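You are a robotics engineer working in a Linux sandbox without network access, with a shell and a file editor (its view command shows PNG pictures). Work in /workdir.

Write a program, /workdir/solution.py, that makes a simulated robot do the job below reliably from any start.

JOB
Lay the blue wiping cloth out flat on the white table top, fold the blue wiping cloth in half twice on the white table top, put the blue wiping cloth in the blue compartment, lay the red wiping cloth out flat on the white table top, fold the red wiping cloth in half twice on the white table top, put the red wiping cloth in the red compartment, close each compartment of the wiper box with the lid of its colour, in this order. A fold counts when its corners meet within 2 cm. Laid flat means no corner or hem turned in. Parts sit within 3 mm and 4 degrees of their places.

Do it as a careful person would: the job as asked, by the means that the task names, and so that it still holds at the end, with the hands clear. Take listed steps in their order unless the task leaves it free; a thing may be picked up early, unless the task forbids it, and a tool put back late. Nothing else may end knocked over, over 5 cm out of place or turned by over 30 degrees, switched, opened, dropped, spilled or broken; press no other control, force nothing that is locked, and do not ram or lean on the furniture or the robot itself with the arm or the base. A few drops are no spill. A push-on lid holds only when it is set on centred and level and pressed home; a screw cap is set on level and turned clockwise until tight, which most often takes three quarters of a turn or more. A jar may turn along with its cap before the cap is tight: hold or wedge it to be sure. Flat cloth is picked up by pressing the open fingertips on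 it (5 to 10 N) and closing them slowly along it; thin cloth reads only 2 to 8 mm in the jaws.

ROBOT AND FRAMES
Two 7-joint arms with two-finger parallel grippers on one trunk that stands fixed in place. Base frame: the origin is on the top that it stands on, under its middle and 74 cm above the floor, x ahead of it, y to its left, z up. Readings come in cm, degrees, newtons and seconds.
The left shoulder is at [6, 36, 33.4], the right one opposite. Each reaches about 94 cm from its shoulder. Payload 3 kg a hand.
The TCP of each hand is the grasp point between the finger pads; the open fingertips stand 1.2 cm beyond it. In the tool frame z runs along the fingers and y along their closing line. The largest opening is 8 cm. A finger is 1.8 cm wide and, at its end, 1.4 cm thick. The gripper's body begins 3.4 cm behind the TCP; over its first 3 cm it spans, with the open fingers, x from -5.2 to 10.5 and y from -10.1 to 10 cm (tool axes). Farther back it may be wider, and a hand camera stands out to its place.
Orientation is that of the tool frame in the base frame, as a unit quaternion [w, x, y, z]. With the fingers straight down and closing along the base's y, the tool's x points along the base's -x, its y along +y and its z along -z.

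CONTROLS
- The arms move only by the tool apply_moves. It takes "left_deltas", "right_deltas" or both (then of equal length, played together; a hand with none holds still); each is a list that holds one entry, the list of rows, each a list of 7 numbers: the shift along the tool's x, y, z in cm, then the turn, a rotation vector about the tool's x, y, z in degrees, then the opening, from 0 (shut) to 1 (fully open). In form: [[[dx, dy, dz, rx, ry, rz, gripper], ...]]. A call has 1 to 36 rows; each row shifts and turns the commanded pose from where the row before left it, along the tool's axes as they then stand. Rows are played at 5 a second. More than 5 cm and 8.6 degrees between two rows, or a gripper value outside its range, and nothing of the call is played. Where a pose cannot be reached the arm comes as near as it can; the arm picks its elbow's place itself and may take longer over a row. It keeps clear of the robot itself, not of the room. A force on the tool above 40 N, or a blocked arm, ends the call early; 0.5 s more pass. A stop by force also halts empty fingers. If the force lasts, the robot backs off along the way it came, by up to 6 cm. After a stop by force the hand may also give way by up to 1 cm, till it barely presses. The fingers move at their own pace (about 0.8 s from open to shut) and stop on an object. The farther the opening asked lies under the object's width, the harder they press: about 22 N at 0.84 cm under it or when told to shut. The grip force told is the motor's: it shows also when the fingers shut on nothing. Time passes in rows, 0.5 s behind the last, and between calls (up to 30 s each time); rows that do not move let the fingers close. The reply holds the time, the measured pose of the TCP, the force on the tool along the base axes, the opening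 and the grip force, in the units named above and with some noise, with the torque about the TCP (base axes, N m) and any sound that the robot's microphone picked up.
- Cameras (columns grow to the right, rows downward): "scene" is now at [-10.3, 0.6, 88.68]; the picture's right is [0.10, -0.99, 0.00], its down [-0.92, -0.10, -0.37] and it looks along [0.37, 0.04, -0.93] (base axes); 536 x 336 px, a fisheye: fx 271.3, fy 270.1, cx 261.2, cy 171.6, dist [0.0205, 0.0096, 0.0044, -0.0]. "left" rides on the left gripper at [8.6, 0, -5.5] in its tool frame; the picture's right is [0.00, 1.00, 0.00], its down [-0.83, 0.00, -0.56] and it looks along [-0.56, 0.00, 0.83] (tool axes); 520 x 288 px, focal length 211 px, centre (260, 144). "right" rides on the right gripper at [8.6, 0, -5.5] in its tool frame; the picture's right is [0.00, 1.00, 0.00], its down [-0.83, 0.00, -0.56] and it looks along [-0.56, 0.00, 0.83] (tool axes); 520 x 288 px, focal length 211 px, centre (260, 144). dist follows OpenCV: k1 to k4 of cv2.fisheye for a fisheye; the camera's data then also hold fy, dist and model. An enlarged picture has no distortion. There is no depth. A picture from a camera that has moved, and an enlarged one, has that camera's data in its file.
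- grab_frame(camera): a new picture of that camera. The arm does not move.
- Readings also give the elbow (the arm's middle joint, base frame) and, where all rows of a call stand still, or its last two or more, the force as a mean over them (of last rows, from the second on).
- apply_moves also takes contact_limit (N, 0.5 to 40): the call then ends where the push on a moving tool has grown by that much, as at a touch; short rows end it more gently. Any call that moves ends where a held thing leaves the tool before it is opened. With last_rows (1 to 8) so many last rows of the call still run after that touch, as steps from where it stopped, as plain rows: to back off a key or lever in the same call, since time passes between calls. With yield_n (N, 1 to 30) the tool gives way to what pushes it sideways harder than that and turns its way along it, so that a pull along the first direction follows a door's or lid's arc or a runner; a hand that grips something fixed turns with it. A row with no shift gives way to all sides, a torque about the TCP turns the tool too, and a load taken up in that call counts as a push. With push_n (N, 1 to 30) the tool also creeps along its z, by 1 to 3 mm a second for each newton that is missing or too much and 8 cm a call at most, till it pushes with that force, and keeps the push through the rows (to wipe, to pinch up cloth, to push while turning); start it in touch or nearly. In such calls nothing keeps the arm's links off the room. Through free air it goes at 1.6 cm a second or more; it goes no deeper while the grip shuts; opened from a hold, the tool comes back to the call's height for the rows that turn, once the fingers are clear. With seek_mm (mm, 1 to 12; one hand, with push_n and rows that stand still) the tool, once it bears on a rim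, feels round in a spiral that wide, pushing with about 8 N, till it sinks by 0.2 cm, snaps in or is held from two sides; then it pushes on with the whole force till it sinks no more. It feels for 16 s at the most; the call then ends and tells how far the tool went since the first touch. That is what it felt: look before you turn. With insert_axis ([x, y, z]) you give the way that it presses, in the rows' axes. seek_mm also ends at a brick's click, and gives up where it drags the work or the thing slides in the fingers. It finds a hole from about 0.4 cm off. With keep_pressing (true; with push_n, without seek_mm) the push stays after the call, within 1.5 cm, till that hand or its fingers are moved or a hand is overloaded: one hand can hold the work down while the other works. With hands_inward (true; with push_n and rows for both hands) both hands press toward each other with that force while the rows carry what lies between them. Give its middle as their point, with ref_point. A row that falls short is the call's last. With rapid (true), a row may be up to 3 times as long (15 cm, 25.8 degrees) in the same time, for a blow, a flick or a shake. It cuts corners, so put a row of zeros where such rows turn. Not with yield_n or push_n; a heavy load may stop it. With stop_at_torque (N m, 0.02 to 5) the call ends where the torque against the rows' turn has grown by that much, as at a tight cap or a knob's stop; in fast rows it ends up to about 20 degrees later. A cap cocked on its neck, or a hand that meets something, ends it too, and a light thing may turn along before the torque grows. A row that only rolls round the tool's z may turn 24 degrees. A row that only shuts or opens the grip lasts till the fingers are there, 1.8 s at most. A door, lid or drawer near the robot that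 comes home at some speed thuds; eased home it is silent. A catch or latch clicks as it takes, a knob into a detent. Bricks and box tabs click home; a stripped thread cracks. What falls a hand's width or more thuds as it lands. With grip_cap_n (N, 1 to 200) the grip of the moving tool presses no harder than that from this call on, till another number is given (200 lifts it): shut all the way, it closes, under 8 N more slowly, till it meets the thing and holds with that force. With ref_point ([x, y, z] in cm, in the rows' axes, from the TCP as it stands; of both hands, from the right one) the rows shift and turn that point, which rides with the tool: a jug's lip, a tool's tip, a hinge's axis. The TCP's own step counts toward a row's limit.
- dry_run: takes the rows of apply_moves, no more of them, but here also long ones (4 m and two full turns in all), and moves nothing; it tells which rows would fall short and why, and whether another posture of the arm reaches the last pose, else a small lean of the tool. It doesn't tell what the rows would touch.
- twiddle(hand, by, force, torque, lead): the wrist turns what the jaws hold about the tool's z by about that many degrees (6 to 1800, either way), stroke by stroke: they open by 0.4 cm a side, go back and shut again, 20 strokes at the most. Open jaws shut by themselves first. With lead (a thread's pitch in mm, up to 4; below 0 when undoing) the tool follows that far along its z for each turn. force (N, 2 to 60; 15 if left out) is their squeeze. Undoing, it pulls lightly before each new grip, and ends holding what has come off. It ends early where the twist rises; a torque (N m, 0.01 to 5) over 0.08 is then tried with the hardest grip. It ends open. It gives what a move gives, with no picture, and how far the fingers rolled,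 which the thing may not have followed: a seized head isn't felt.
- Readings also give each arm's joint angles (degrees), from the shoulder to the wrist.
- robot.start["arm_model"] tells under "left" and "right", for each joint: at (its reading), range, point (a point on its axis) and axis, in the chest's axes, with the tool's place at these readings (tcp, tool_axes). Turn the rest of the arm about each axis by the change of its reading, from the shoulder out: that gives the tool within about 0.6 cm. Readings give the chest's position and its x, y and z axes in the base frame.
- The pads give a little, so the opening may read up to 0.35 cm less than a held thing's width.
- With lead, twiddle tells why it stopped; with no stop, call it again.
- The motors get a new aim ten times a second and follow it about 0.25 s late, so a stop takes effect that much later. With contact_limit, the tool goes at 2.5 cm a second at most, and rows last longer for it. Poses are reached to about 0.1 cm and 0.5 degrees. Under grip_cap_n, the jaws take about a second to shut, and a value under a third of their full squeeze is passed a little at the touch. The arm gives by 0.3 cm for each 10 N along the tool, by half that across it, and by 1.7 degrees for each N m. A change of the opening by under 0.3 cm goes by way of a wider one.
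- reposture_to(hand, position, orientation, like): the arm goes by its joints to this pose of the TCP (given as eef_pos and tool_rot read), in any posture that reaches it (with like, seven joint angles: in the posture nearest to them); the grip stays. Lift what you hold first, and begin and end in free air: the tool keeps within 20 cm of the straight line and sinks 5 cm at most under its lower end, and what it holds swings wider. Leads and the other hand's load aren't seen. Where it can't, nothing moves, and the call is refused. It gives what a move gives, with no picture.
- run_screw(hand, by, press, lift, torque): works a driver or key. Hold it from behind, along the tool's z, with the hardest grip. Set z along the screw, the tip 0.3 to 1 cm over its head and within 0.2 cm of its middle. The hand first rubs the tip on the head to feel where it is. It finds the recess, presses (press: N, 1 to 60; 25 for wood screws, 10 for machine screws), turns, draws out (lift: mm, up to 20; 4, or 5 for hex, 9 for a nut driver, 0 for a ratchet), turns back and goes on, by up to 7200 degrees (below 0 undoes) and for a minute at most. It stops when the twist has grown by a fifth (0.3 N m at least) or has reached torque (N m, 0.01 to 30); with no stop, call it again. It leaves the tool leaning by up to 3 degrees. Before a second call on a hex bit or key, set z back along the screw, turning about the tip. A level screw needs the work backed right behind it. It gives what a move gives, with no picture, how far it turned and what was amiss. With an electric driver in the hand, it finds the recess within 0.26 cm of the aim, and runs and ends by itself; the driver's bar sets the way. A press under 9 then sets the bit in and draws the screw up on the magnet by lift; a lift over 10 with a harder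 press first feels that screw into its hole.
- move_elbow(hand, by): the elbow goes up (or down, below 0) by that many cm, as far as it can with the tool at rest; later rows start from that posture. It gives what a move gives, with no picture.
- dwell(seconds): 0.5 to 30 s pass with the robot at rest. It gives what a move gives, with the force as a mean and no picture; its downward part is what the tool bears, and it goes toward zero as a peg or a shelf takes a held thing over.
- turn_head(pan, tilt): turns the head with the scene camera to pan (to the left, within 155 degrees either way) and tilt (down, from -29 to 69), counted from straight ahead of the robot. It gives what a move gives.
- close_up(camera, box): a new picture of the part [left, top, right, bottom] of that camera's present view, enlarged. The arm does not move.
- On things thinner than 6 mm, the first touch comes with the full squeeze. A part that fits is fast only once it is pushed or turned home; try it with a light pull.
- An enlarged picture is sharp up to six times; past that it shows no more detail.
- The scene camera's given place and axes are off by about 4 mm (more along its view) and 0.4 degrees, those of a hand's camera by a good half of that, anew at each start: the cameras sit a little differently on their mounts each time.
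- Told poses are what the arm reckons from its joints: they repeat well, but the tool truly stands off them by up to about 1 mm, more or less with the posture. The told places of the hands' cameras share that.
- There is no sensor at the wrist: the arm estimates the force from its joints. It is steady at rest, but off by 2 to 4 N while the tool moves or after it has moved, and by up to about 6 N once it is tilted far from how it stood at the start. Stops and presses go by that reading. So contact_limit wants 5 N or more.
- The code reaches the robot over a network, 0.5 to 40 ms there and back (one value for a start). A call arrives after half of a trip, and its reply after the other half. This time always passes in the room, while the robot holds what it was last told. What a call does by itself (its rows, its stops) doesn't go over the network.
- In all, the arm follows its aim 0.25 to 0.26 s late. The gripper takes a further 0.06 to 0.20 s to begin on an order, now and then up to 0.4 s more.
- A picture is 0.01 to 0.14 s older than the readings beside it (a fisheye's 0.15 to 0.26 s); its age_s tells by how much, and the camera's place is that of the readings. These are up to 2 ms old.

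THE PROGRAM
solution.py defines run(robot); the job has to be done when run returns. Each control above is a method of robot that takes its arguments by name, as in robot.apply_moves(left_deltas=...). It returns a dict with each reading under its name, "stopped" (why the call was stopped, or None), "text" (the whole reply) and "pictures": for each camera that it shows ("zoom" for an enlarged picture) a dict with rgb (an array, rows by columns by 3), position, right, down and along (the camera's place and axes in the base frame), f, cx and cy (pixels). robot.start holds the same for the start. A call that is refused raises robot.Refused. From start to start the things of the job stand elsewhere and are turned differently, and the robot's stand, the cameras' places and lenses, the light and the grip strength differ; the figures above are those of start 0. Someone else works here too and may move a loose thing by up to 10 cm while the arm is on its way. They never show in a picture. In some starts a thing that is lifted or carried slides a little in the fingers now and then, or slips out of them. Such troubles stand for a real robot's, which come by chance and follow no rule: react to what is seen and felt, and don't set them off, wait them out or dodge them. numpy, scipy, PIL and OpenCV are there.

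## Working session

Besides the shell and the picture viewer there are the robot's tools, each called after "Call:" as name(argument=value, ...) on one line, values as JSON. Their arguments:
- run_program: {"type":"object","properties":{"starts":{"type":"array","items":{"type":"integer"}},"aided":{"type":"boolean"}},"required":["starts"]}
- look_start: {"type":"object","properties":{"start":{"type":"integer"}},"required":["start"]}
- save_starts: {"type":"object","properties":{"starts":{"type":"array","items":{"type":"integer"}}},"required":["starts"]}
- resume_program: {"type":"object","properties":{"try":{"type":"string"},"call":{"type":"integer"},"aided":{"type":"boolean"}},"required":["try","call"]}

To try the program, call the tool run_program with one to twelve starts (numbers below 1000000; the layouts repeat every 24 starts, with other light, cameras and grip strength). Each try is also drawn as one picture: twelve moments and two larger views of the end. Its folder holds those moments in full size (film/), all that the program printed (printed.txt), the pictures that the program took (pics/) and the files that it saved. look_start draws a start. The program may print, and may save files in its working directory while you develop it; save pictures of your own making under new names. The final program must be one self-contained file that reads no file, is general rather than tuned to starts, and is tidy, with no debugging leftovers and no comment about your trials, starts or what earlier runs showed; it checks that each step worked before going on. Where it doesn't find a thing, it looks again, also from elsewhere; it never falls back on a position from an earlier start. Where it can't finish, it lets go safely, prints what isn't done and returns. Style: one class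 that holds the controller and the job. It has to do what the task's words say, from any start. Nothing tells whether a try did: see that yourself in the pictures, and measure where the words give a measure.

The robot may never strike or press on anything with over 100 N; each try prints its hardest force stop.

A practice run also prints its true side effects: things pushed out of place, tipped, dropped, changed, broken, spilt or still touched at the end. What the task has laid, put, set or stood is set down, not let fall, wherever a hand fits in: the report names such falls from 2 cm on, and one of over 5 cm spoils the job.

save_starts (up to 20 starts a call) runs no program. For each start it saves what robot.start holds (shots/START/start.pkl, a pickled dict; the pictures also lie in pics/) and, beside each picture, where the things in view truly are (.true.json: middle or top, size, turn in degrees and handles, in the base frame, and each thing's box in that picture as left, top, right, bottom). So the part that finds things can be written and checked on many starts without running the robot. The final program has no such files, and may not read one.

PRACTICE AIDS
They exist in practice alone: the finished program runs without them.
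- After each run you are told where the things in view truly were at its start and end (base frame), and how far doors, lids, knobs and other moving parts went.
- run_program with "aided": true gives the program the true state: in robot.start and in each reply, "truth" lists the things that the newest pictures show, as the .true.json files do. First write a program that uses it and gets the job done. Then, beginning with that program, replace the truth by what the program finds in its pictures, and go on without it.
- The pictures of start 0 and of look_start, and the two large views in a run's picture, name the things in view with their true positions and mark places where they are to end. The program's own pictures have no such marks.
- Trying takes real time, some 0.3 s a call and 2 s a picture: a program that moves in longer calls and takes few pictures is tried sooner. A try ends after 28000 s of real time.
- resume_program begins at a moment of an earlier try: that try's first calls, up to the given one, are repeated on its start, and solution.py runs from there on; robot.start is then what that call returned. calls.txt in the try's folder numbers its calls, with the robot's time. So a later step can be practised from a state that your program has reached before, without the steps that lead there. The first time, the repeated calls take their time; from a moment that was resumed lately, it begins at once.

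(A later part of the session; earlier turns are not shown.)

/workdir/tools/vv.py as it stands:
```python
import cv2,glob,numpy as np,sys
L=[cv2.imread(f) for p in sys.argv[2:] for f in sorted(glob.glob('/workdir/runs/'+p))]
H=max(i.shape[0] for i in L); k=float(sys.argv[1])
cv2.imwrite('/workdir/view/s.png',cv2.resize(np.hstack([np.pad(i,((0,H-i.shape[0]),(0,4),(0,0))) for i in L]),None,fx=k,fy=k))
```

View /workdir/view/s.png

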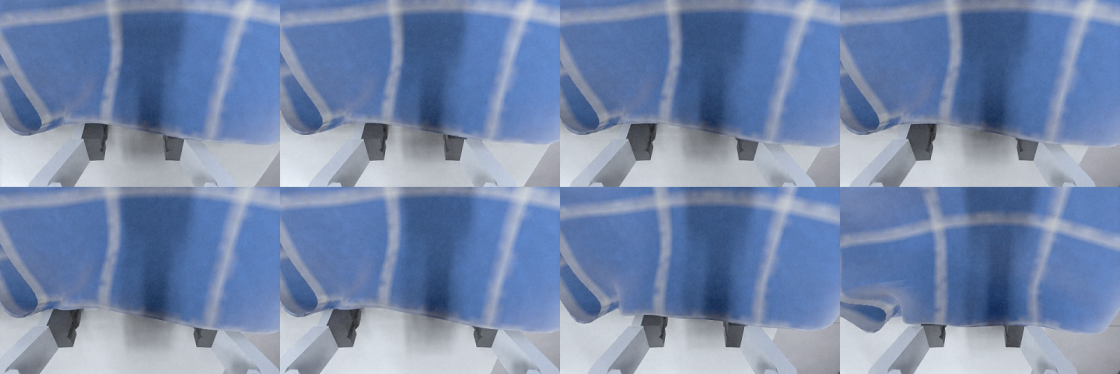

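```bash
cd /workdir && grep -E ">> (see|pad|strip|fold)" runs/091_start3014/log.txt | head -20 | cut -c1-220; cat tools/ps.py; cat tools/sm.py
```

```text
[17 30|39] >> see v01 area 183 [] open 0.24 top 6.2 pair 11.4 all 20.4 [[49.4,-19.1,0.1],[43.7,-11.6,4.1],[47.4,-22.1,4.9],[60.1,-23.0,0.1]]
[27 55|107] >> see v02 area 250 [2, 1] open 0.33 top 3.6 pair 4.1 all 27.0 [[54.4,-0.6,1.8],[51.6,-0.9,1.9],[43.8,-25.4,0.1],[47.8,-24.3,0.1]]
[43 88|190] >> see v03 area 281 [3, 1] open 0.36 top 3.2 pair 5.6 all 26.2 [[30.8,12.7,1.1],[25.7,11.1,2.6],[33.3,-13.4,0.2],[36.9,-12.2,0.2]]
[54 117|318] >> see v04 area 290 [4, 1] open 0.37 top 3.0 pair 5.5 all 26.0 [[30.8,12.6,1.1],[25.7,11.1,2.6],[33.5,-13.2,0.2],[37.2,-12.0,0.2]]
[64 140|378] >> see v05 area 397 [7] open 0.51 top 3.6 pair 19.8 all 35.7 [[47.1,-15.0,0.1],[41.4,3.8,2.4],[51.5,-14.3,1.0],[44.6,-31.7,0.2]]
[85 186|515] >> see v06 area 387 [12] open 0.50 top 3.2 pair 26.2 all 34.2 [[49.9,-3.0,0.1],[28.1,14.7,3.2],[47.3,-2.8,0.1],[27.8,-19.4,0.1]]
[102 228|610] >> see v07 area 815 [34] (6, 6) lack 4.2 exc 0.2 open 0.96 top 1.7 pair 28.9 all 41.4 [[25.0,-12.9,0.4],[29.6,9.1,0.1],[56.0,14.6,0.3],[54.4,-14.3,0.1]]
[119 263|682] >> see v08 area 835 [35] (6, 6) lack 1.7 exc 0.1 open 0.99 top 2.2 pair 29.3 all 41.8 [[52.1,-16.4,0.1],[53.5,12.8,1.5],[24.1,14.6,0.6],[23.4,-13.7,2.2]]
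[126 281|709] >> see v09 area 843 [36] (6, 6) lack 0.7 exc 0.2 open 1.00 top 1.5 pair 29.2 all 41.8 [[52.1,-16.4,0.1],[53.4,12.7,1.5],[24.1,14.6,0.6],[22.8,-14.4,1.2]]
[128 283|712] >> fold1
[149 324|812] >> see v10 area 401 [15] open 0.51 top 1.5 pair 1.5 all 29.6 [[63.7,2.5,-0.5],[34.6,1.1,1.5],[34.1,1.1,0.1],[63.5,2.2,-0.5]]
[149 324|812] >> strip True [34.4,-6.2,2.4,2.0,-0.5,0.5] open 0.51 top 1.5 pair 1.5 all 29.6 [[63.7,2.5,-0.5],[34.6,1.1,1.5],[34.1,1.1,0.1],[63.5,2.2,-0.5]]
[149 324|812] >> fold2
[161 352|895] >> see v11 area 211 [7] (3, 3) lack 1.3 exc 1.5 open 0.26 top 1.4 pair 0.9 all 1.4 [[44.6,1.6,0.7],[44.9,1.8,0.4],[44.6,1.7,0.1],[45.2,1.5,1.3]]
[163 357|900] >> pad True [6.6,7.3,7.9,7.5] open 0.26 top 1.4 pair 0.9 all 1.4 [[44.6,1.6,0.7],[44.9,1.8,0.4],[44.6,1.7,0.1],[45.2,1.5,1.3]]
[171 378|949] >> see v13 area 215 [8] (3, 3) lack 1.5 exc 1.7 open 0.27 top 1.6 pair 1.0 all 1.4 [[44.0,12.8,0.7],[44.2,13.1,0.4],[44.0,12.9,0.1],[44.8,13.3,1.2]]
[173 383|953] >> pad True [6.4,7.3,8.3,7.6] open 0.27 top 1.6 pair 1.0 all 1.4 [[44.0,12.8,0.7],[44.2,13.1,0.4],[44.0,12.9,0.1],[44.8,13.3,1.2]]
[179 392|965] >> see v15 area 215 [8] (3, 3) lack 1.5 exc 1.7 open 0.27 top 1.6 pair 1.0 all 1.4 [[44.0,12.8,0.7],[44.2,13.1,0.4],[44.0,12.9,0.1],[44.8,13.3,1.2]]
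[181 396|970] >> pad True [6.4,7.3,8.3,7.6] open 0.27 top 1.6 pair 1.0 all 1.4 [[44.0,12.8,0.7],[44.2,13.1,0.4],[44.0,12.9,0.1],[44.8,13.3,1.2]]
[188 410|996] >> see v17 area 217 [8] (3, 3) lack 1.5 exc 1.8 open 0.27 top 1.6 pair 1.1 all 1.5 [[44.7,16.3,0.7],[44.9,16.6,0.4],[44.7,16.4,0.1],[45.6,16.7,1.2]]
#!/usr/bin/env python3
# ps.py RUN: per fold: corner offsets in layer order (top outer, top inner, bottom inner, bottom outer)
import sys,glob,re,json,numpy as np
def C(l): m=re.search(r'all \S+ (\[\[.*\]\])',l); return np.array(json.loads(m[1])) if m else None
def f(x): return ' '.join('%4.1f'%v for v in np.ravel(x))
for d in sorted(glob.glob(f'/workdir/runs/{sys.argv[1]}_*')):
    n=0
    for l in open(d+'/log.txt'):
        if '>> see' in l: last=C(l)
        if '>> fold1' in l:
            c=last-last.mean(0); o=[np.argmax(c[:,:2]@w) for w in ((-1,-1),(1,-1),(1,1),(-1,1))]; flat=last[o,2]
        if '>> strip' in l: st=C(l)[o]; jut=json.loads(l.split()[5])[3]; n=0; h=[]
        if '>> held' in l: h.append(C(l)[o])
        if '>> pad' in l and n==0:
            n=1; c=C(l)[o]; print('\n'+d[-4:],'flat',f(flat),'|st',f(st[:,2]),'j%.1f'%jut,'b',f(h[-1][:2,2]),'|x',f(c[:3,0]-c[3,0]),'y',f(c[:3,1]-c[3,1]),'z',f(c[:3,2]),l.split()[4][0],l.split()[5],re.search(r'all (\S+)',l)[1],end='')
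        if '>> inbox' in l:
            c=C(l)[o]; print('\n'+' '*50,'box %4.1f %4.1f'%tuple(c[3,:2]),'   |x',f(c[:3,1]-c[3,1]),'y',f(c[3,0]-c[:3,0]),'z',f(c[:3,2]-.4),l.split()[4][0],l.split()[5],re.search(r'all (\S+)',l)[1],end='')
print()
#!/usr/bin/env python3
# sm.py RUN [starts]: one compact line of events per start
import sys,glob,re
run=sys.argv[1]
for d in sorted(glob.glob(f'/workdir/runs/{run}_*'),key=lambda d:int(d.split('start')[1])):
    if len(sys.argv)>2 and d.split('start')[1] not in sys.argv[2:]: continue
    o=[]
    for l in open(d+'/log.txt'):
        if '>> see' in l:
            v=re.search(r'v(\d+) area (\d+)',l); m=re.search(r'\((\d), (\d)\) lack (\S+) exc (\S+)',l); t=re.search(r'pair (\S+) all (\S+)',l)
            if m and m[2]=='6': o.append(f'{v[1]}:F{m[3]}')
            elif m and float(m[3])<3: o.append(f"{v[1]}:{'S' if m[1]=='6' else 'P'}{m[3]}/{m[4]}"+(f"({t[1] if m[1]=='6' else t[2]})" if t else ''))
            else: o.append(str(round(int(v[2])/8.4)))
        elif '>> pinch' in l:
            w=re.findall(r' w(\S+)',l); k='H' if len(w)==2 else l.split()[5]
            o.append((k if 'True' in l else k+'x')+('['+','.join(x.lstrip('0') for x in w)+']' if o and o[-1].startswith('fold2') else ''))
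        elif '>> fold' in l: o.append('_'.join(l.split()[3:]))
        elif '>> strip' in l: t=re.search(r'pair (\S+)',l); o.append('S'+l.split()[4][0]+(f'({t[1]})' if t else ''))
        elif '>> held' in l:
            if o[-1].startswith('fold2'): o.append('['+','.join(x.lstrip('0') for x in l.split()[4:6])+']')
        elif '>> stroke' in l: o.append('st')
        elif '>> fetch' in l: o.append('FETCH')
        elif '>> inbox' in l or '>> pad' in l: t=re.search(r'all (\S+)',l); o.append(('BOX' if 'inbox' in l else 'PAD')+l.split()[4][0]+(f'({t[1]})' if t else '')+('@'+l.split()[1].split('|')[0] if 'inbox' in l else ''))
        elif 'STOP' in l: o.append('!'+('force' if 'force' in l else 'left' if 'left the' in l else 'block' if 'block' in l else 'touch')+l.split()[0][1:])
        elif '>> !' in l: o.append('!'+('reach' if 'reach' in l else 'snd')+l.split()[0][1:])
        elif 'REFUSED' in l: o.append('!REF')
        elif '>> ev' in l: o.append('_'.join(l.split()[4:]))
    print(d.split('start')[1]+':',' '.join(o))
```

```bash
cd /workdir && python3 tools/sm.py 091; python3 tools/ps.py 091
```

```text
3012: 25 H 52 r clr 52 Hx 56 H 05:F1.7 st 06:F1.2 cor0.5(0.1) fold1 H 48 ST(1.1) fold2 [.25,.28] 08:P0.8/0.9(1.0) PADT(1.0) 24 PADT(1.1) BOXT(1.1)@309 20 r 27 l 36 H 63 H 17:F1.1 cor0.3(0.1) fold1 H 48 ST(0.7) fold2 [.28,.25] 19:P1.2/0.9(1.2) PADT(1.2) !force240 24 PADT(1.1) BOXT(1.4)@559 lid !force272 blueOK@588 lid !force291 redOK@617 blueOK@620
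3013: 30 r 34 l 51 r clr 51 Hx 51 H 06:F1.2 cor0.5(0.1) fold1 H 50 ST(0.6) fold2 [.24,.28] 08:P1.1/1.2(2.4) PADT(2.4) 23 PADT(2.4) BOXF(2.4)@289 23 r 36 l 46 !left171 H 46 !force189 !force190 !force191 !force192 H 84 H 18:F1.0 cor1.9(1.8) H 19:F1.2 cor1.1(0.8) fold1 H 49 ST(0.7) fold2 [.24,.28] 21:P0.9/0.9(1.6) PADT(1.6) 23 PADT(1.5) BOXT(0.7)@620 lid !force309 blueOK@649 lid !force328 redOK@677 blueOK@679
3014: 22 r 30 l 33 r clr 35 r 47 lx l 46 H 07:F4.2 H 08:F1.7 st 09:F0.7 cor0.4(0.1) fold1 !force135 !force137 H 48 ST(1.5) fold2 [.26,.27] 11:P1.3/1.5(1.4) PADT(1.4) 13:P1.5/1.7(1.4) PADT(1.4) !force176 15:P1.5/1.7(1.4) PADT(1.4) 17:P1.5/1.8(1.5) PADT(1.5) 19:P1.5/1.8(1.4) PADT(1.4) 21:P1.5/1.8(1.4) PADT(1.4) 23:P1.5/1.8(1.4) PADT(1.4) 25:P1.5/1.8(1.4) PADT(1.4) 27:P1.5/1.8(1.4) PADT(1.4) 29:P1.5/1.7(1.4) PADT(1.4) 31:P1.5/1.8(1.4) PADT(1.4) 33:P1.5/1.8(1.4) PADT(1.4) 35:P1.5/1.8(1.4) PADT(1.4) 37:P1.6/1.9(1.4) PADT(1.4) 39:P1.5/1.8(1.4) PADT(1.4) 41:P1.6/1.8(1.4) PADT(1.4) !force295 43:P1.5/1.8(1.4) PADT(1.4) 45:P1.5/1.8(1.4) PADT(1.4) 47:P1.6/1.8(1.4) PADT(1.4) 49:P1.6/1.8(1.4) PADT(1.4) 51:P1.5/1.8(1.4) PADT(1.4) 53:P1.6/1.8(1.4) PADT(1.4) 55:P1.6/1.8(1.4) PADT(1.4) 57:P1.6/1.8(1.4) PADT(1.4) 59:P1.5/1.8(1.4) PADT(1.4) 61:P1.6/1.8(1.4) PADT(1.4)
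3015: 26 r 36 l 43 r clr 44 r 41 l 42 H 46 !force102 !force103 !force105 !force106 H 79 !force127 H 09:F1.4 st 10:F1.3 cor0.6(0.1) fold1 H 47 ST(0.4) fold2 [.24,.24] 12:P1.1/0.7(1.0) PADT(1.0) 24 PADT(1.1) 24 PADF(1.1) r 19 l 42 Hx 42 Hx 43 Hx 43 r 39 l 51 !force297 !force299 !force301 H 62 H 26:F2.5 H 27:F1.2 cor0.5(0.1) fold1 H 47 ST(0.6) fold2
3016: 26 r 36 l 51 r clr 52 H 66 H 06:F1.0 cor1.2(1.1) fold1 H 46 ST(1.3) fold2 [.32,.34] 25 PADF(2.5) 25 PADF(2.5) BOXF(4.2)@319 20 r 42 l 52 H 50 !force197 H 17:F1.5 st 18:F1.4 cor0.6(0.2) fold1 !force229 H 47 ST(0.5) fold2 [.27,.27] 20:P1.5/1.4(1.2) PADT(1.2) 24 PADT(1.3) BOXT(1.4)@621 lid !force293 blueOK@650 lid !force312 redOK@676 blueOK@679
3017: 25 r 26 lx l 51 r clr 51 H 05:F0.7 cor0.6(0.2) fold1 H 49 ST(0.5) fold2 [.27,.27] 07:P1.0/0.8(1.1) PADT(1.1) 24 PADT(1.1) BOXT(1.1)@288 22 r 39 42 H 90 H 16:F1.1 cor1.2(0.1) fold1 H 48 ST(3.0) fold2 [.27,.27] 18:P1.4/1.7(1.6) PADT(1.6) 25 PADT(1.6) BOXT(1.5)@525 lid !force252 blueOK@553 lid !force271 redOK@580 blueOK@582
3018: 22 r 02:P1.8/5.2(28.6) l 03:F16.3 r clr 04:F16.1 !force61 !force62 H 05:F1.1 cor0.4(0.1) fold1 H 48 ST(0.6) fold2 [.29,.29] 07:P1.0/0.5(1.4) PADT(1.4) 23 PADT(1.4) BOXT(1.3)@268 18 r 20 23 !force152 !force153 !force154 !force156 H 57 H 74 !force191 !force192 !force193 H 17:F1.3 cor0.7(0.4) fold1 !force214 H 48 ST(0.9) fold2 [.26,.29] 19:P1.0/0.6(0.9) PADT(0.9) 21:P1.1/0.8(1.0) PADT(1.0) 23:P1.1/0.9(1.0) PADT(1.0) 25:P1.1/1.1(1.0) PADT(1.0) 27:P1.1/1.1(1.0) PADT(1.0) 29:P1.1/1.1(1.0) PADT(1.0) 31:P1.1/1.3(0.9) PADT(0.9) 33:P1.1/1.3(1.0) PADT(1.0) 35:P1.1/1.3(1.0) PADT(1.0) 37:P1.1/1.2(1.0) PADT(1.0) 39:P1.1/1.3(1.0) PADT(1.0) 41:P1.0/1.3(0.9) PADT(0.9) 43:P1.1/1.2(1.0) PADT(1.0) 45:P1.1/1.2(1.0) PADT(1.0) !force352 47:P1.1/1.3(1.0) PADT(1.0) 49:P1.1/1.2(1.0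) PADT(1.0) 51:P1.1/1.3(1.0) PADT(1.0)
3019: 21 r 33 l 03:P0.8/5.6(26.1) r clr 04:P0.8/5.9(26.1) H 65 H 06:F1.0 cor1.3(1.6) fold1 H 50 ST(1.8) fold2 [.25,.34] 08:P1.4/1.8(2.8) PADT(2.8) 26 PADT(2.7) BOXT(2.7)@311 18 !left149 r 41 45 H 63 H 91 H 91 H 91 H 91 H 91 r 28 l 37 H 47 H !block316 28 H 41 !force348 H 49 Hx 51 r
3020: 23 r 26 l 38 r clr 40 !force58 H 05:F1.0 cor0.4(0.2) fold1 H 48 ST(0.5) fold2 [.26,.26] 07:P1.1/0.8(1.3) PADT(1.3) 24 PADT(1.2) BOXT(1.7)@274 22 r 41 l 46 !force159 !force160 H 80 H 16:F1.7 st 17:F1.6 cor0.2(0.1) fold1 18:F1.6 st 19:F1.6 cor0.2(0.1) fold1 20:F1.6 st 21:F1.6 cor0.2(0.1) fold1 22:F1.6 st 23:F1.6 r 35 l 44 !force261 !force262 !force263 H 48 !force281 !force282 H !reach285 !reach286 35 !left299 H 34 !force315 r 26 l 36 !force345 !force346 !force347 !force348 H 35 !force366 H 44 H
3021: 27 rx r 28 l 38 r clr 38 Hx 40 !force81 !force83 H 77 H 83 H 08:F0.9 cor1.0(0.6) fold1 H 47 ST(0.6) fold2 [.24,.28] 10:P1.2/0.9(1.2) PADT(1.2) 24 PADF(1.3) r 23 l 55 !force206 !force207 H 16:F0.9 cor1.4(1.0) fold1 H 48 ST(1.6) fold2 [.24,.28] 18:P1.2/1.0(0.8) PADT(0.8) 23 PADT(0.8) BOXT(0.5)@582 24 r 35 l 50 !force306 H 47 H 27:F1.2 cor0.8(0.8) fold1 H 48 ST(0.9) fold2 [.28,.28] 25
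3022: 21 r 33 l 68 !left46 r clr 69 H 05:F0.9 cor1.0(0.1) fold1 H 49 ST(0.7) fold2 [.26,.26] 07:P0.8/1.1(1.2) PADT(1.2) 25 PADT(1.2) BOXT(1.2)@285 19 r 27 l 35 Hx 35 H 64 H 17:F0.9 cor1.1(0.9) fold1 H 48 ST(0.5) fold2 [.26,.26] 19:P1.0/1.0(1.3) PADT(1.3) 24 PADT(1.2) BOXT(1.0)@562 lid blueOK@595 lid !force291 redOK@623 blueOK@625
3023: 26 r 47 l 67 r clr 68 H 05:F0.9 cor0.7(0.1) fold1 H 48 ST(0.4) fold2 [.27,.27] 07:P1.1/0.8(1.4) PADT(1.4) 24 PADT(1.4) BOXT(1.6)@273 22 r 33 l 35 r 45 49 Hx 51 H 71 H 19:F1.3 cor0.3(0.1) fold1 H 48 ST(0.5) fold2 [.27,.27] 21:P1.0/0.8(1.6) PADT(1.6) 24 PADT(1.6) BOXT(1.1)@590 lid lid !force299 blueOK@644 lid !force318 redOK@671 blueOK@673

3012 flat  0.9  0.1  0.1  0.1 |st -1.1  0.0  0.8  0.6 j1.6 b  4.1  3.6 |x -0.3 -0.2 -0.3 y -0.4 -0.4  0.2 z  1.3  0.7  0.5 T [7.0,7.3,7.3,7.3] 1.0
                                                   box 41.1 31.1    |x -0.2 -0.4 -0.4 y -0.2 -0.2  0.2 z  1.3  0.5  0.4 T [7.8,8.2] 1.1
3012 flat  0.7  0.1  0.4  0.3 |st -0.6  0.0  0.5  0.1 j1.9 b  3.3  3.5 |x  0.5 -0.1  0.4 y -0.3 -0.5  0.0 z  1.1  0.7  0.6 T [6.7,7.3,7.8,7.2] 1.2
                                                   box 23.4 30.9    |x  0.7 -0.5 -0.1 y  0.3 -0.3  0.0 z  1.2  0.8  0.5 T [8.1,9.4] 1.4
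3013 flat  0.5  0.1  0.1  1.0 |st -0.1  0.0  0.3  0.1 j2.0 b  2.8  3.5 |x  2.0  0.9  0.2 y -0.2 -0.2  0.1 z  1.4  1.2  0.3 T [6.3,7.5,7.9,7.2] 2.4
                                                   box 40.5 32.2    |x  2.0  1.2  0.3 y -0.7 -0.5 -0.1 z  1.2  1.1  0.3 F [12.0,12.4] 2.4
3013 flat  0.1  0.8  0.1  0.7 |st  0.4  1.1  0.3  0.1 j2.2 b  3.7  4.0 |x  1.2  0.4  0.6 y  0.3  0.0 -0.1 z  1.1  0.7  0.3 T [6.6,7.4,7.6,7.1] 1.6
                                                   box 20.4 33.4    |x  0.3 -0.1  0.0 y -0.2  0.0 -0.3 z  0.7  0.5  0.3 T [7.7,9.2] 0.7
3014 flat  1.2  0.1  1.5  0.6 |st -0.5 -0.5  1.5  0.1 j2.0 b  3.3  3.7 |x  0.6  0.0  0.3 y -0.2 -0.1  0.1 z  1.3  0.7  0.4 T [6.6,7.3,7.9,7.5] 1.4
3015 flat  0.3  0.1  0.1  1.2 |st -0.2  0.0  0.3  0.1 j1.9 b  4.0  4.1 |x  0.4 -0.5  0.1 y  0.0  0.1  0.0 z  0.9  0.6  0.3 T [6.7,7.3,7.7,7.5] 1.0
3016 flat  0.4  1.1  0.1  0.7 |st -2.5 -1.6  0.3  0.1 j2.5 b  2.6  4.6 |x -0.9 -2.3 -0.1 y  0.2 -1.0  0.0 z  0.3  0.1  0.3 F [7.4,7.3,7.4,7.3] 2.5
                                                   box 44.5 31.4    |x  2.9  2.0 -0.1 y  2.0  0.5  0.1 z  2.3  2.7  0.3 F [12.5,12.6] 4.2
3016 flat  0.4  0.2  0.1  1.5 |st -0.8 -0.5  0.2  0.1 j2.2 b  3.7  4.0 |x  0.5 -0.4  0.1 y  0.0 -0.3  0.2 z  1.2  0.9  0.2 T [6.6,7.4,7.9,7.5] 1.2
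                                                   box 20.9 32.8    |x -0.5 -1.0 -0.3 y -0.9 -0.6 -0.1 z  1.1  0.9  0.2 T [7.9,8.2] 1.4
3017 flat  0.5  0.2  0.1  0.1 |st -0.4 -0.1  0.5  0.1 j1.9 b  3.4  3.7 |x  0.6  0.1  0.0 y  0.0  0.1  0.3 z  1.0  0.4  0.2 T [6.7,7.4,7.5,7.2] 1.1
                                                   box 41.5 31.9    |x -0.4 -0.5 -0.4 y -0.5 -0.3  0.0 z  1.0  0.4  0.3 T [7.8,8.6] 1.1
3017 flat  1.2  0.1  2.9  1.2 |st -0.7 -0.4  2.7  0.1 j1.6 b  3.3  3.3 |x  0.6  0.2  0.2 y -0.3 -0.4 -0.1 z  1.5  1.1  0.7 T [6.3,7.2,8.2,7.6] 1.6
                                                   box 21.5 32.1    |x  0.1 -0.1 -0.1 y -0.7 -0.4 -0.3 z  1.4  1.0  0.7 T [7.7,8.6] 1.5
3018 flat  0.7  0.1  0.2  1.3 |st -0.4 -0.2  0.7  0.1 j1.8 b  3.6  3.6 |x  0.4 -0.1 -0.2 y -0.1 -0.2  0.1 z  1.4  1.3  0.4 T [6.9,7.3,7.6,7.2] 1.4
                                                   box 41.5 27.3    |x  0.0 -0.6 -0.4 y -0.4 -0.3  0.0 z  1.3  1.2  0.2 T [7.6,8.5] 1.3
3018 flat  1.5  0.4  0.1  0.8 |st -0.2  0.6  0.3  0.1 j1.7 b  3.3  2.9 |x  0.2  0.3 -0.3 y -0.6 -0.6  0.0 z  0.7  0.4  0.3 T [7.1,7.4,7.5,7.6] 0.9
3019 flat  0.1  1.6  0.4  0.7 |st  0.1  1.6  0.8  0.1 j2.1 b  3.4  3.5 |x  0.9 -0.3  0.9 y -0.8 -2.1  0.3 z  2.6  0.7  0.5 T [6.4,7.3,8.2,7.4] 2.8
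                                                   box 41.2 32.2    |x  0.5 -0.4  0.2 y -1.2 -2.1 -0.1 z  2.5  0.7  0.6 T [7.9,9.2] 2.7
3020 flat  0.1  0.2  0.1  1.2 |st  0.1  0.4  0.3  0.1 j1.8 b  3.1  3.4 |x  1.2  0.6  0.0 y  0.0  0.1  0.1 z  0.6  0.4  0.3 T [6.5,7.6,7.6,7.2] 1.3
                                                   box 42.1 31.0    |x  1.4  1.3 -0.2 y  0.5  0.8  0.1 z  0.6  0.4  0.3 T [8.2,8.9] 1.7
3021 flat  0.1  0.6  0.1  1.1 |st -0.6 -0.1  0.3  0.1 j2.0 b  3.6  3.7 |x  0.8  0.4  0.0 y -0.3 -0.6  0.0 z  0.9  0.4  0.3 T [6.6,7.4,7.9,7.3] 1.2
3021 flat  0.1  1.0  0.1  0.7 |st -0.6  1.0  0.2  0.1 j2.1 b  3.8  3.7 |x  0.5  0.0 -0.1 y  0.3  0.2 -0.1 z  0.5  0.3  0.2 T [6.7,7.3,7.3,7.3] 0.8
                                                   box 42.3 30.2    |x  0.0 -0.3 -0.1 y  0.0  0.0 -0.1 z  0.6  0.4  0.2 T [7.7,8.8] 0.5
3022 flat  0.7  0.1  0.1  0.9 |st -0.9 -0.3  0.3  0.1 j1.8 b  4.3  3.9 |x -0.3 -0.2 -0.1 y -0.3 -0.5  0.1 z  1.2  1.0  0.3 T [7.0,7.3,7.2,7.2] 1.2
                                                   box 40.8 31.3    |x -0.1 -0.4 -0.2 y -0.3 -0.6  0.0 z  1.3  1.1  0.3 T [7.8,7.8] 1.2
3022 flat  0.1  0.9  0.2  0.3 |st  0.2  0.5  0.4  0.1 j2.4 b  3.9  4.1 |x  0.9 -0.1  0.2 y  0.1  0.1  0.2 z  1.0  0.8  0.4 T [6.7,7.3,7.7,7.2] 1.3
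                                                   box 22.6 31.5    |x  0.4 -0.6 -0.3 y  0.4  0.4  0.2 z  0.8  0.5  0.4 T [7.7,8.3] 1.0
3023 flat  0.5  0.1  0.1  1.1 |st -0.5 -0.2  0.3  0.1 j1.9 b  3.3  3.3 |x  0.9  0.7  0.0 y -0.2 -0.1 -0.1 z  1.1  0.5  0.4 T [6.6,7.3,7.6,7.2] 1.4
                                                   box 40.9 30.7    |x  0.9 -0.6 -0.4 y  0.1 -0.2 -0.2 z  0.8  0.3  0.2 T [7.8,8.0] 1.6
3023 flat  1.4  0.1  0.1  1.0 |st  0.0  0.2  0.3  0.1 j1.9 b  3.3  3.4 |x  0.9  0.4  0.4 y -0.4 -0.4  0.0 z  1.4  0.4  0.3 T [6.5,7.3,7.9,7.2] 1.6
                                                   box 21.5 32.4    |x  0.0 -0.2  0.0 y -0.3 -0.2 -0.1 z  1.2  0.4  0.3 T [7.6,9.0] 1.1
```

```bash
cd /workdir && ls runs/092_start3014 runs/092_start3014/film runs/092_start3014/pics | head -80; python3 tools/vv.py 1 '092*/v0*' '091*3014/v12*'
```

```text
runs/092_start3014:
calls.txt
film
film.png
log.txt
pics
printed.txt
shots.png
solution.py
v01_pad2.png
v02_pad11.png
v03_pad20.png
v04_pad29.png
v05_pad38.png

runs/092_start3014/film:
00_0s.png
01_21s.png
02_50s.png
03_66s.png
04_91s.png
05_128s.png
06_157s.png
07_203s.png
08_242s.png
09_284s.png
10_363s.png
11_407s.png

runs/092_start3014/pics:
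197_left.json
197_left.png
199_left.json
199_left.png
203_zoom.json
203_zoom.png
205_zoom.json
205_zoom.png
209_left.json
209_left.png
213_zoom.json
213_zoom.png
215_zoom.json
215_zoom.png
218_left.json
218_left.png
223_zoom.json
223_zoom.png
225_zoom.json
225_zoom.png
228_left.json
228_left.png
232_zoom.json
232_zoom.png
234_zoom.json
234_zoom.png
238_left.json
238_left.png
```

View /workdir/view/s.png

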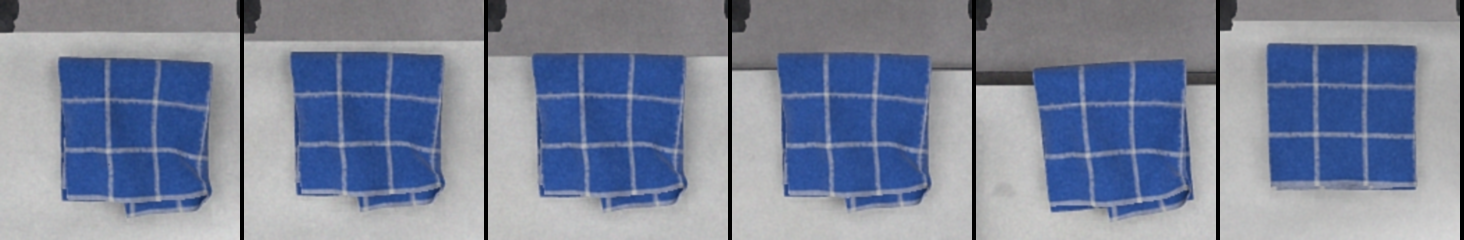

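```bash
cd /workdir && ls runs/091_start3019/v* | xargs -n1 basename | tr '\n' ' '; python3 tools/vv.py 0.8 '091*3019/v1[6-9]*' '091*3019/v2[01]*' '091*3020/v17*' '091*3019/v09*' '091*3013/v09*' '091*3016/v09*'; grep -n "see v17" runs/091_start3020/log.txt; grep "survey" runs/091_start3020/log.txt | tail -1
```

```text
v01_c17.png v02_c27.png v03_c42.png v04_c53.png v05_c70.png v06_c87.png v07_c106.png v08_c118.png v09_pad120.png v10_c128.png v11_pad130.png v12_box140.png v13_c143.png v14_c155.png v15_c159.png v16_c176.png v17_c193.png v18_c210.png v19_c227.png v20_c244.png v21_c261.png v22_c272.png v23_c287.png v24_c305.png v25_c323.png v26_c340.png v27_c357.png v28_c369.png 296:[205 454|1118] >> see v17 area 806 [36] (6, 6) lack 1.6 exc -0.0 open 0.98 top 1.2 pair 29.3 all 42.0 [[16.5,18.7,0.6],[20.9,-10.4,0.6],[49.7,-7.0,0.1],[45.7,21.3,0.1]]
[376 779|1962] > survey 28.866669 61.9
```

View /workdir/view/s.png

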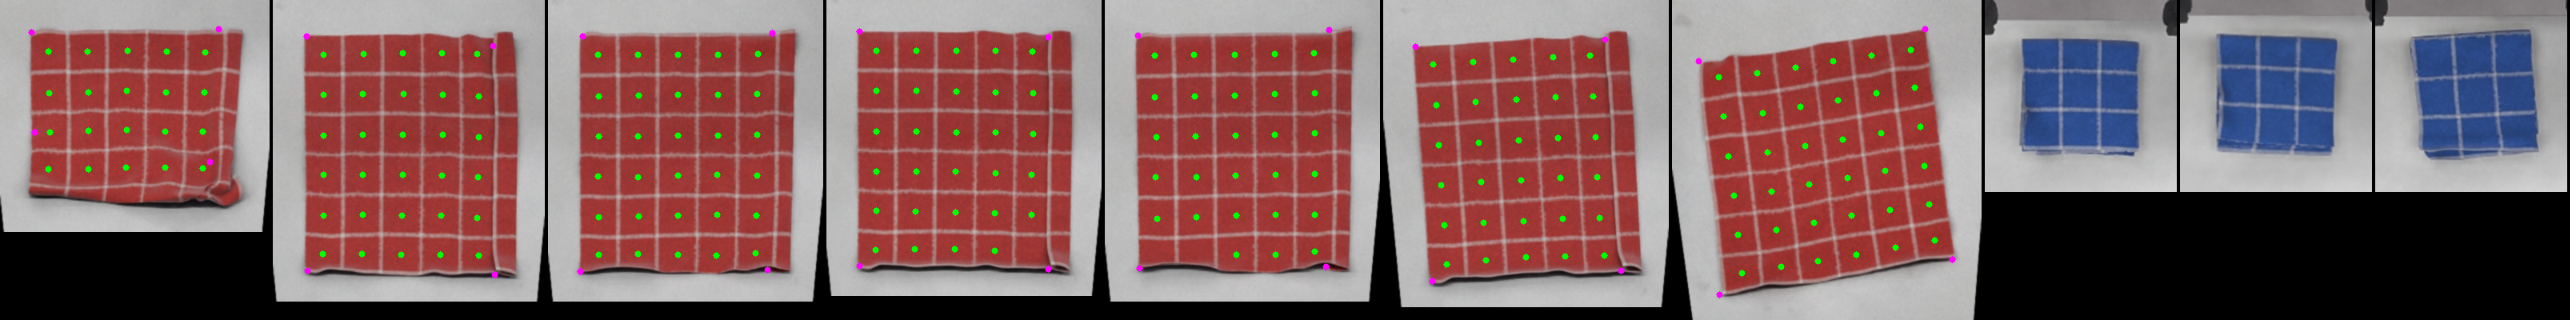

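```bash
cd /workdir && cat tools/ed.py && cp core.py old/core_0420.py && cp dev.py old/dev_0420.py && cat tools/exp_e.py && cat tools/setrun.py && ls tools
```

```text
import re
class Src:
    def __init__(s,f='/workdir/core.py'): s.f=f; s.t=open(f).read()
    def rep(s,a,b):
        assert s.t.count(a)==1,(s.t.count(a),a); s.t=s.t.replace(a,b)
    def span(s,name):
        m=re.search(r'(    @\w+\n)?    def %s\(.*?\n(?=\n(    @|    def |    # ---|\n)|\Z)'%name,s.t,re.S); assert m,name; return m.span()
    def method(s,name,text):
        a,b=s.span(name); s.t=s.t[:a]+(text.strip('\n')+'\n'+s.t[b:] if text else s.t[b+1:])
    def after(s,name,text):
        a,b=s.span(name); s.t=s.t[:b]+'\n'+text.strip('\n')+'\n'+s.t[b:]
    def save(s):
        open(s.f,'w').write(s.t); t=open('/workdir/core.py').read()+open('/workdir/dev.py').read(); compile(t,'solution.py','exec'); open('/workdir/solution.py','w').write(t)
class Exp(Dev):
    box = [160, 128, 360, 288]
    def shot(s, hands, box=None):
        if not box: return
        s.shots += tuple(cv2.resize(s.call('close_up', camera=h, box=box or s.box)['pictures']['zoom']['rgb'], (400, 320), interpolation=cv2.INTER_AREA)[::-1, ::SIDE[h]] for h in hands if h == 'left' or box)
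        L = list(s.shots) + [s.shots[0] * 0] * (-len(s.shots) % 4)
        cv2.imwrite('shots.png', (255 * (np.vstack([np.hstack(L[i:i + 4]) for i in range(0, len(L), 4)])[:, :, ::-1] / 255) ** 0.6).astype(np.uint8))
    def look(s, name, hands=('left',)):
        s.shot(hands); s.log('> T', name, s.width('right'), s.width('left'), s.tru('blue'))
def f(s):
    s.park(); s.survey(); s.table_end = 61.9
    for k in s.seats.values(): k.middle[1] = 39
    s.scene_shift[1] = 0.4
    s.put_away('blue', None)
def run(robot):
    Exp(robot).go(f, rounds=4, filming=True, accept=True)
import sys; sys.path.insert(0,'/workdir/tools'); from ed import *
d=Src('/workdir/dev.py'); d.t=d.t[:d.t.index('class Exp' if 'class Exp' in d.t else 'def run(robot)')]+sys.stdin.read(); d.save()
cz.py
ds.py
ed.py
exp_e.py
exp_f2.py
exp_g.py
exp_h.py
exp_p.py
exp_pad.py
exp_page.py
exp_par.py
exp_stow.py
f2stat.py
flatstat.py
h.sh
hang.py
kin.py
last.sh
lg.sh
m.py
off.py
ov.py
overview.py
par.py
pg.sh
ps.py
r.sh
rect.py
rl.py
setrun.py
sm.py
small.py
stowstat.py
vv.py
```

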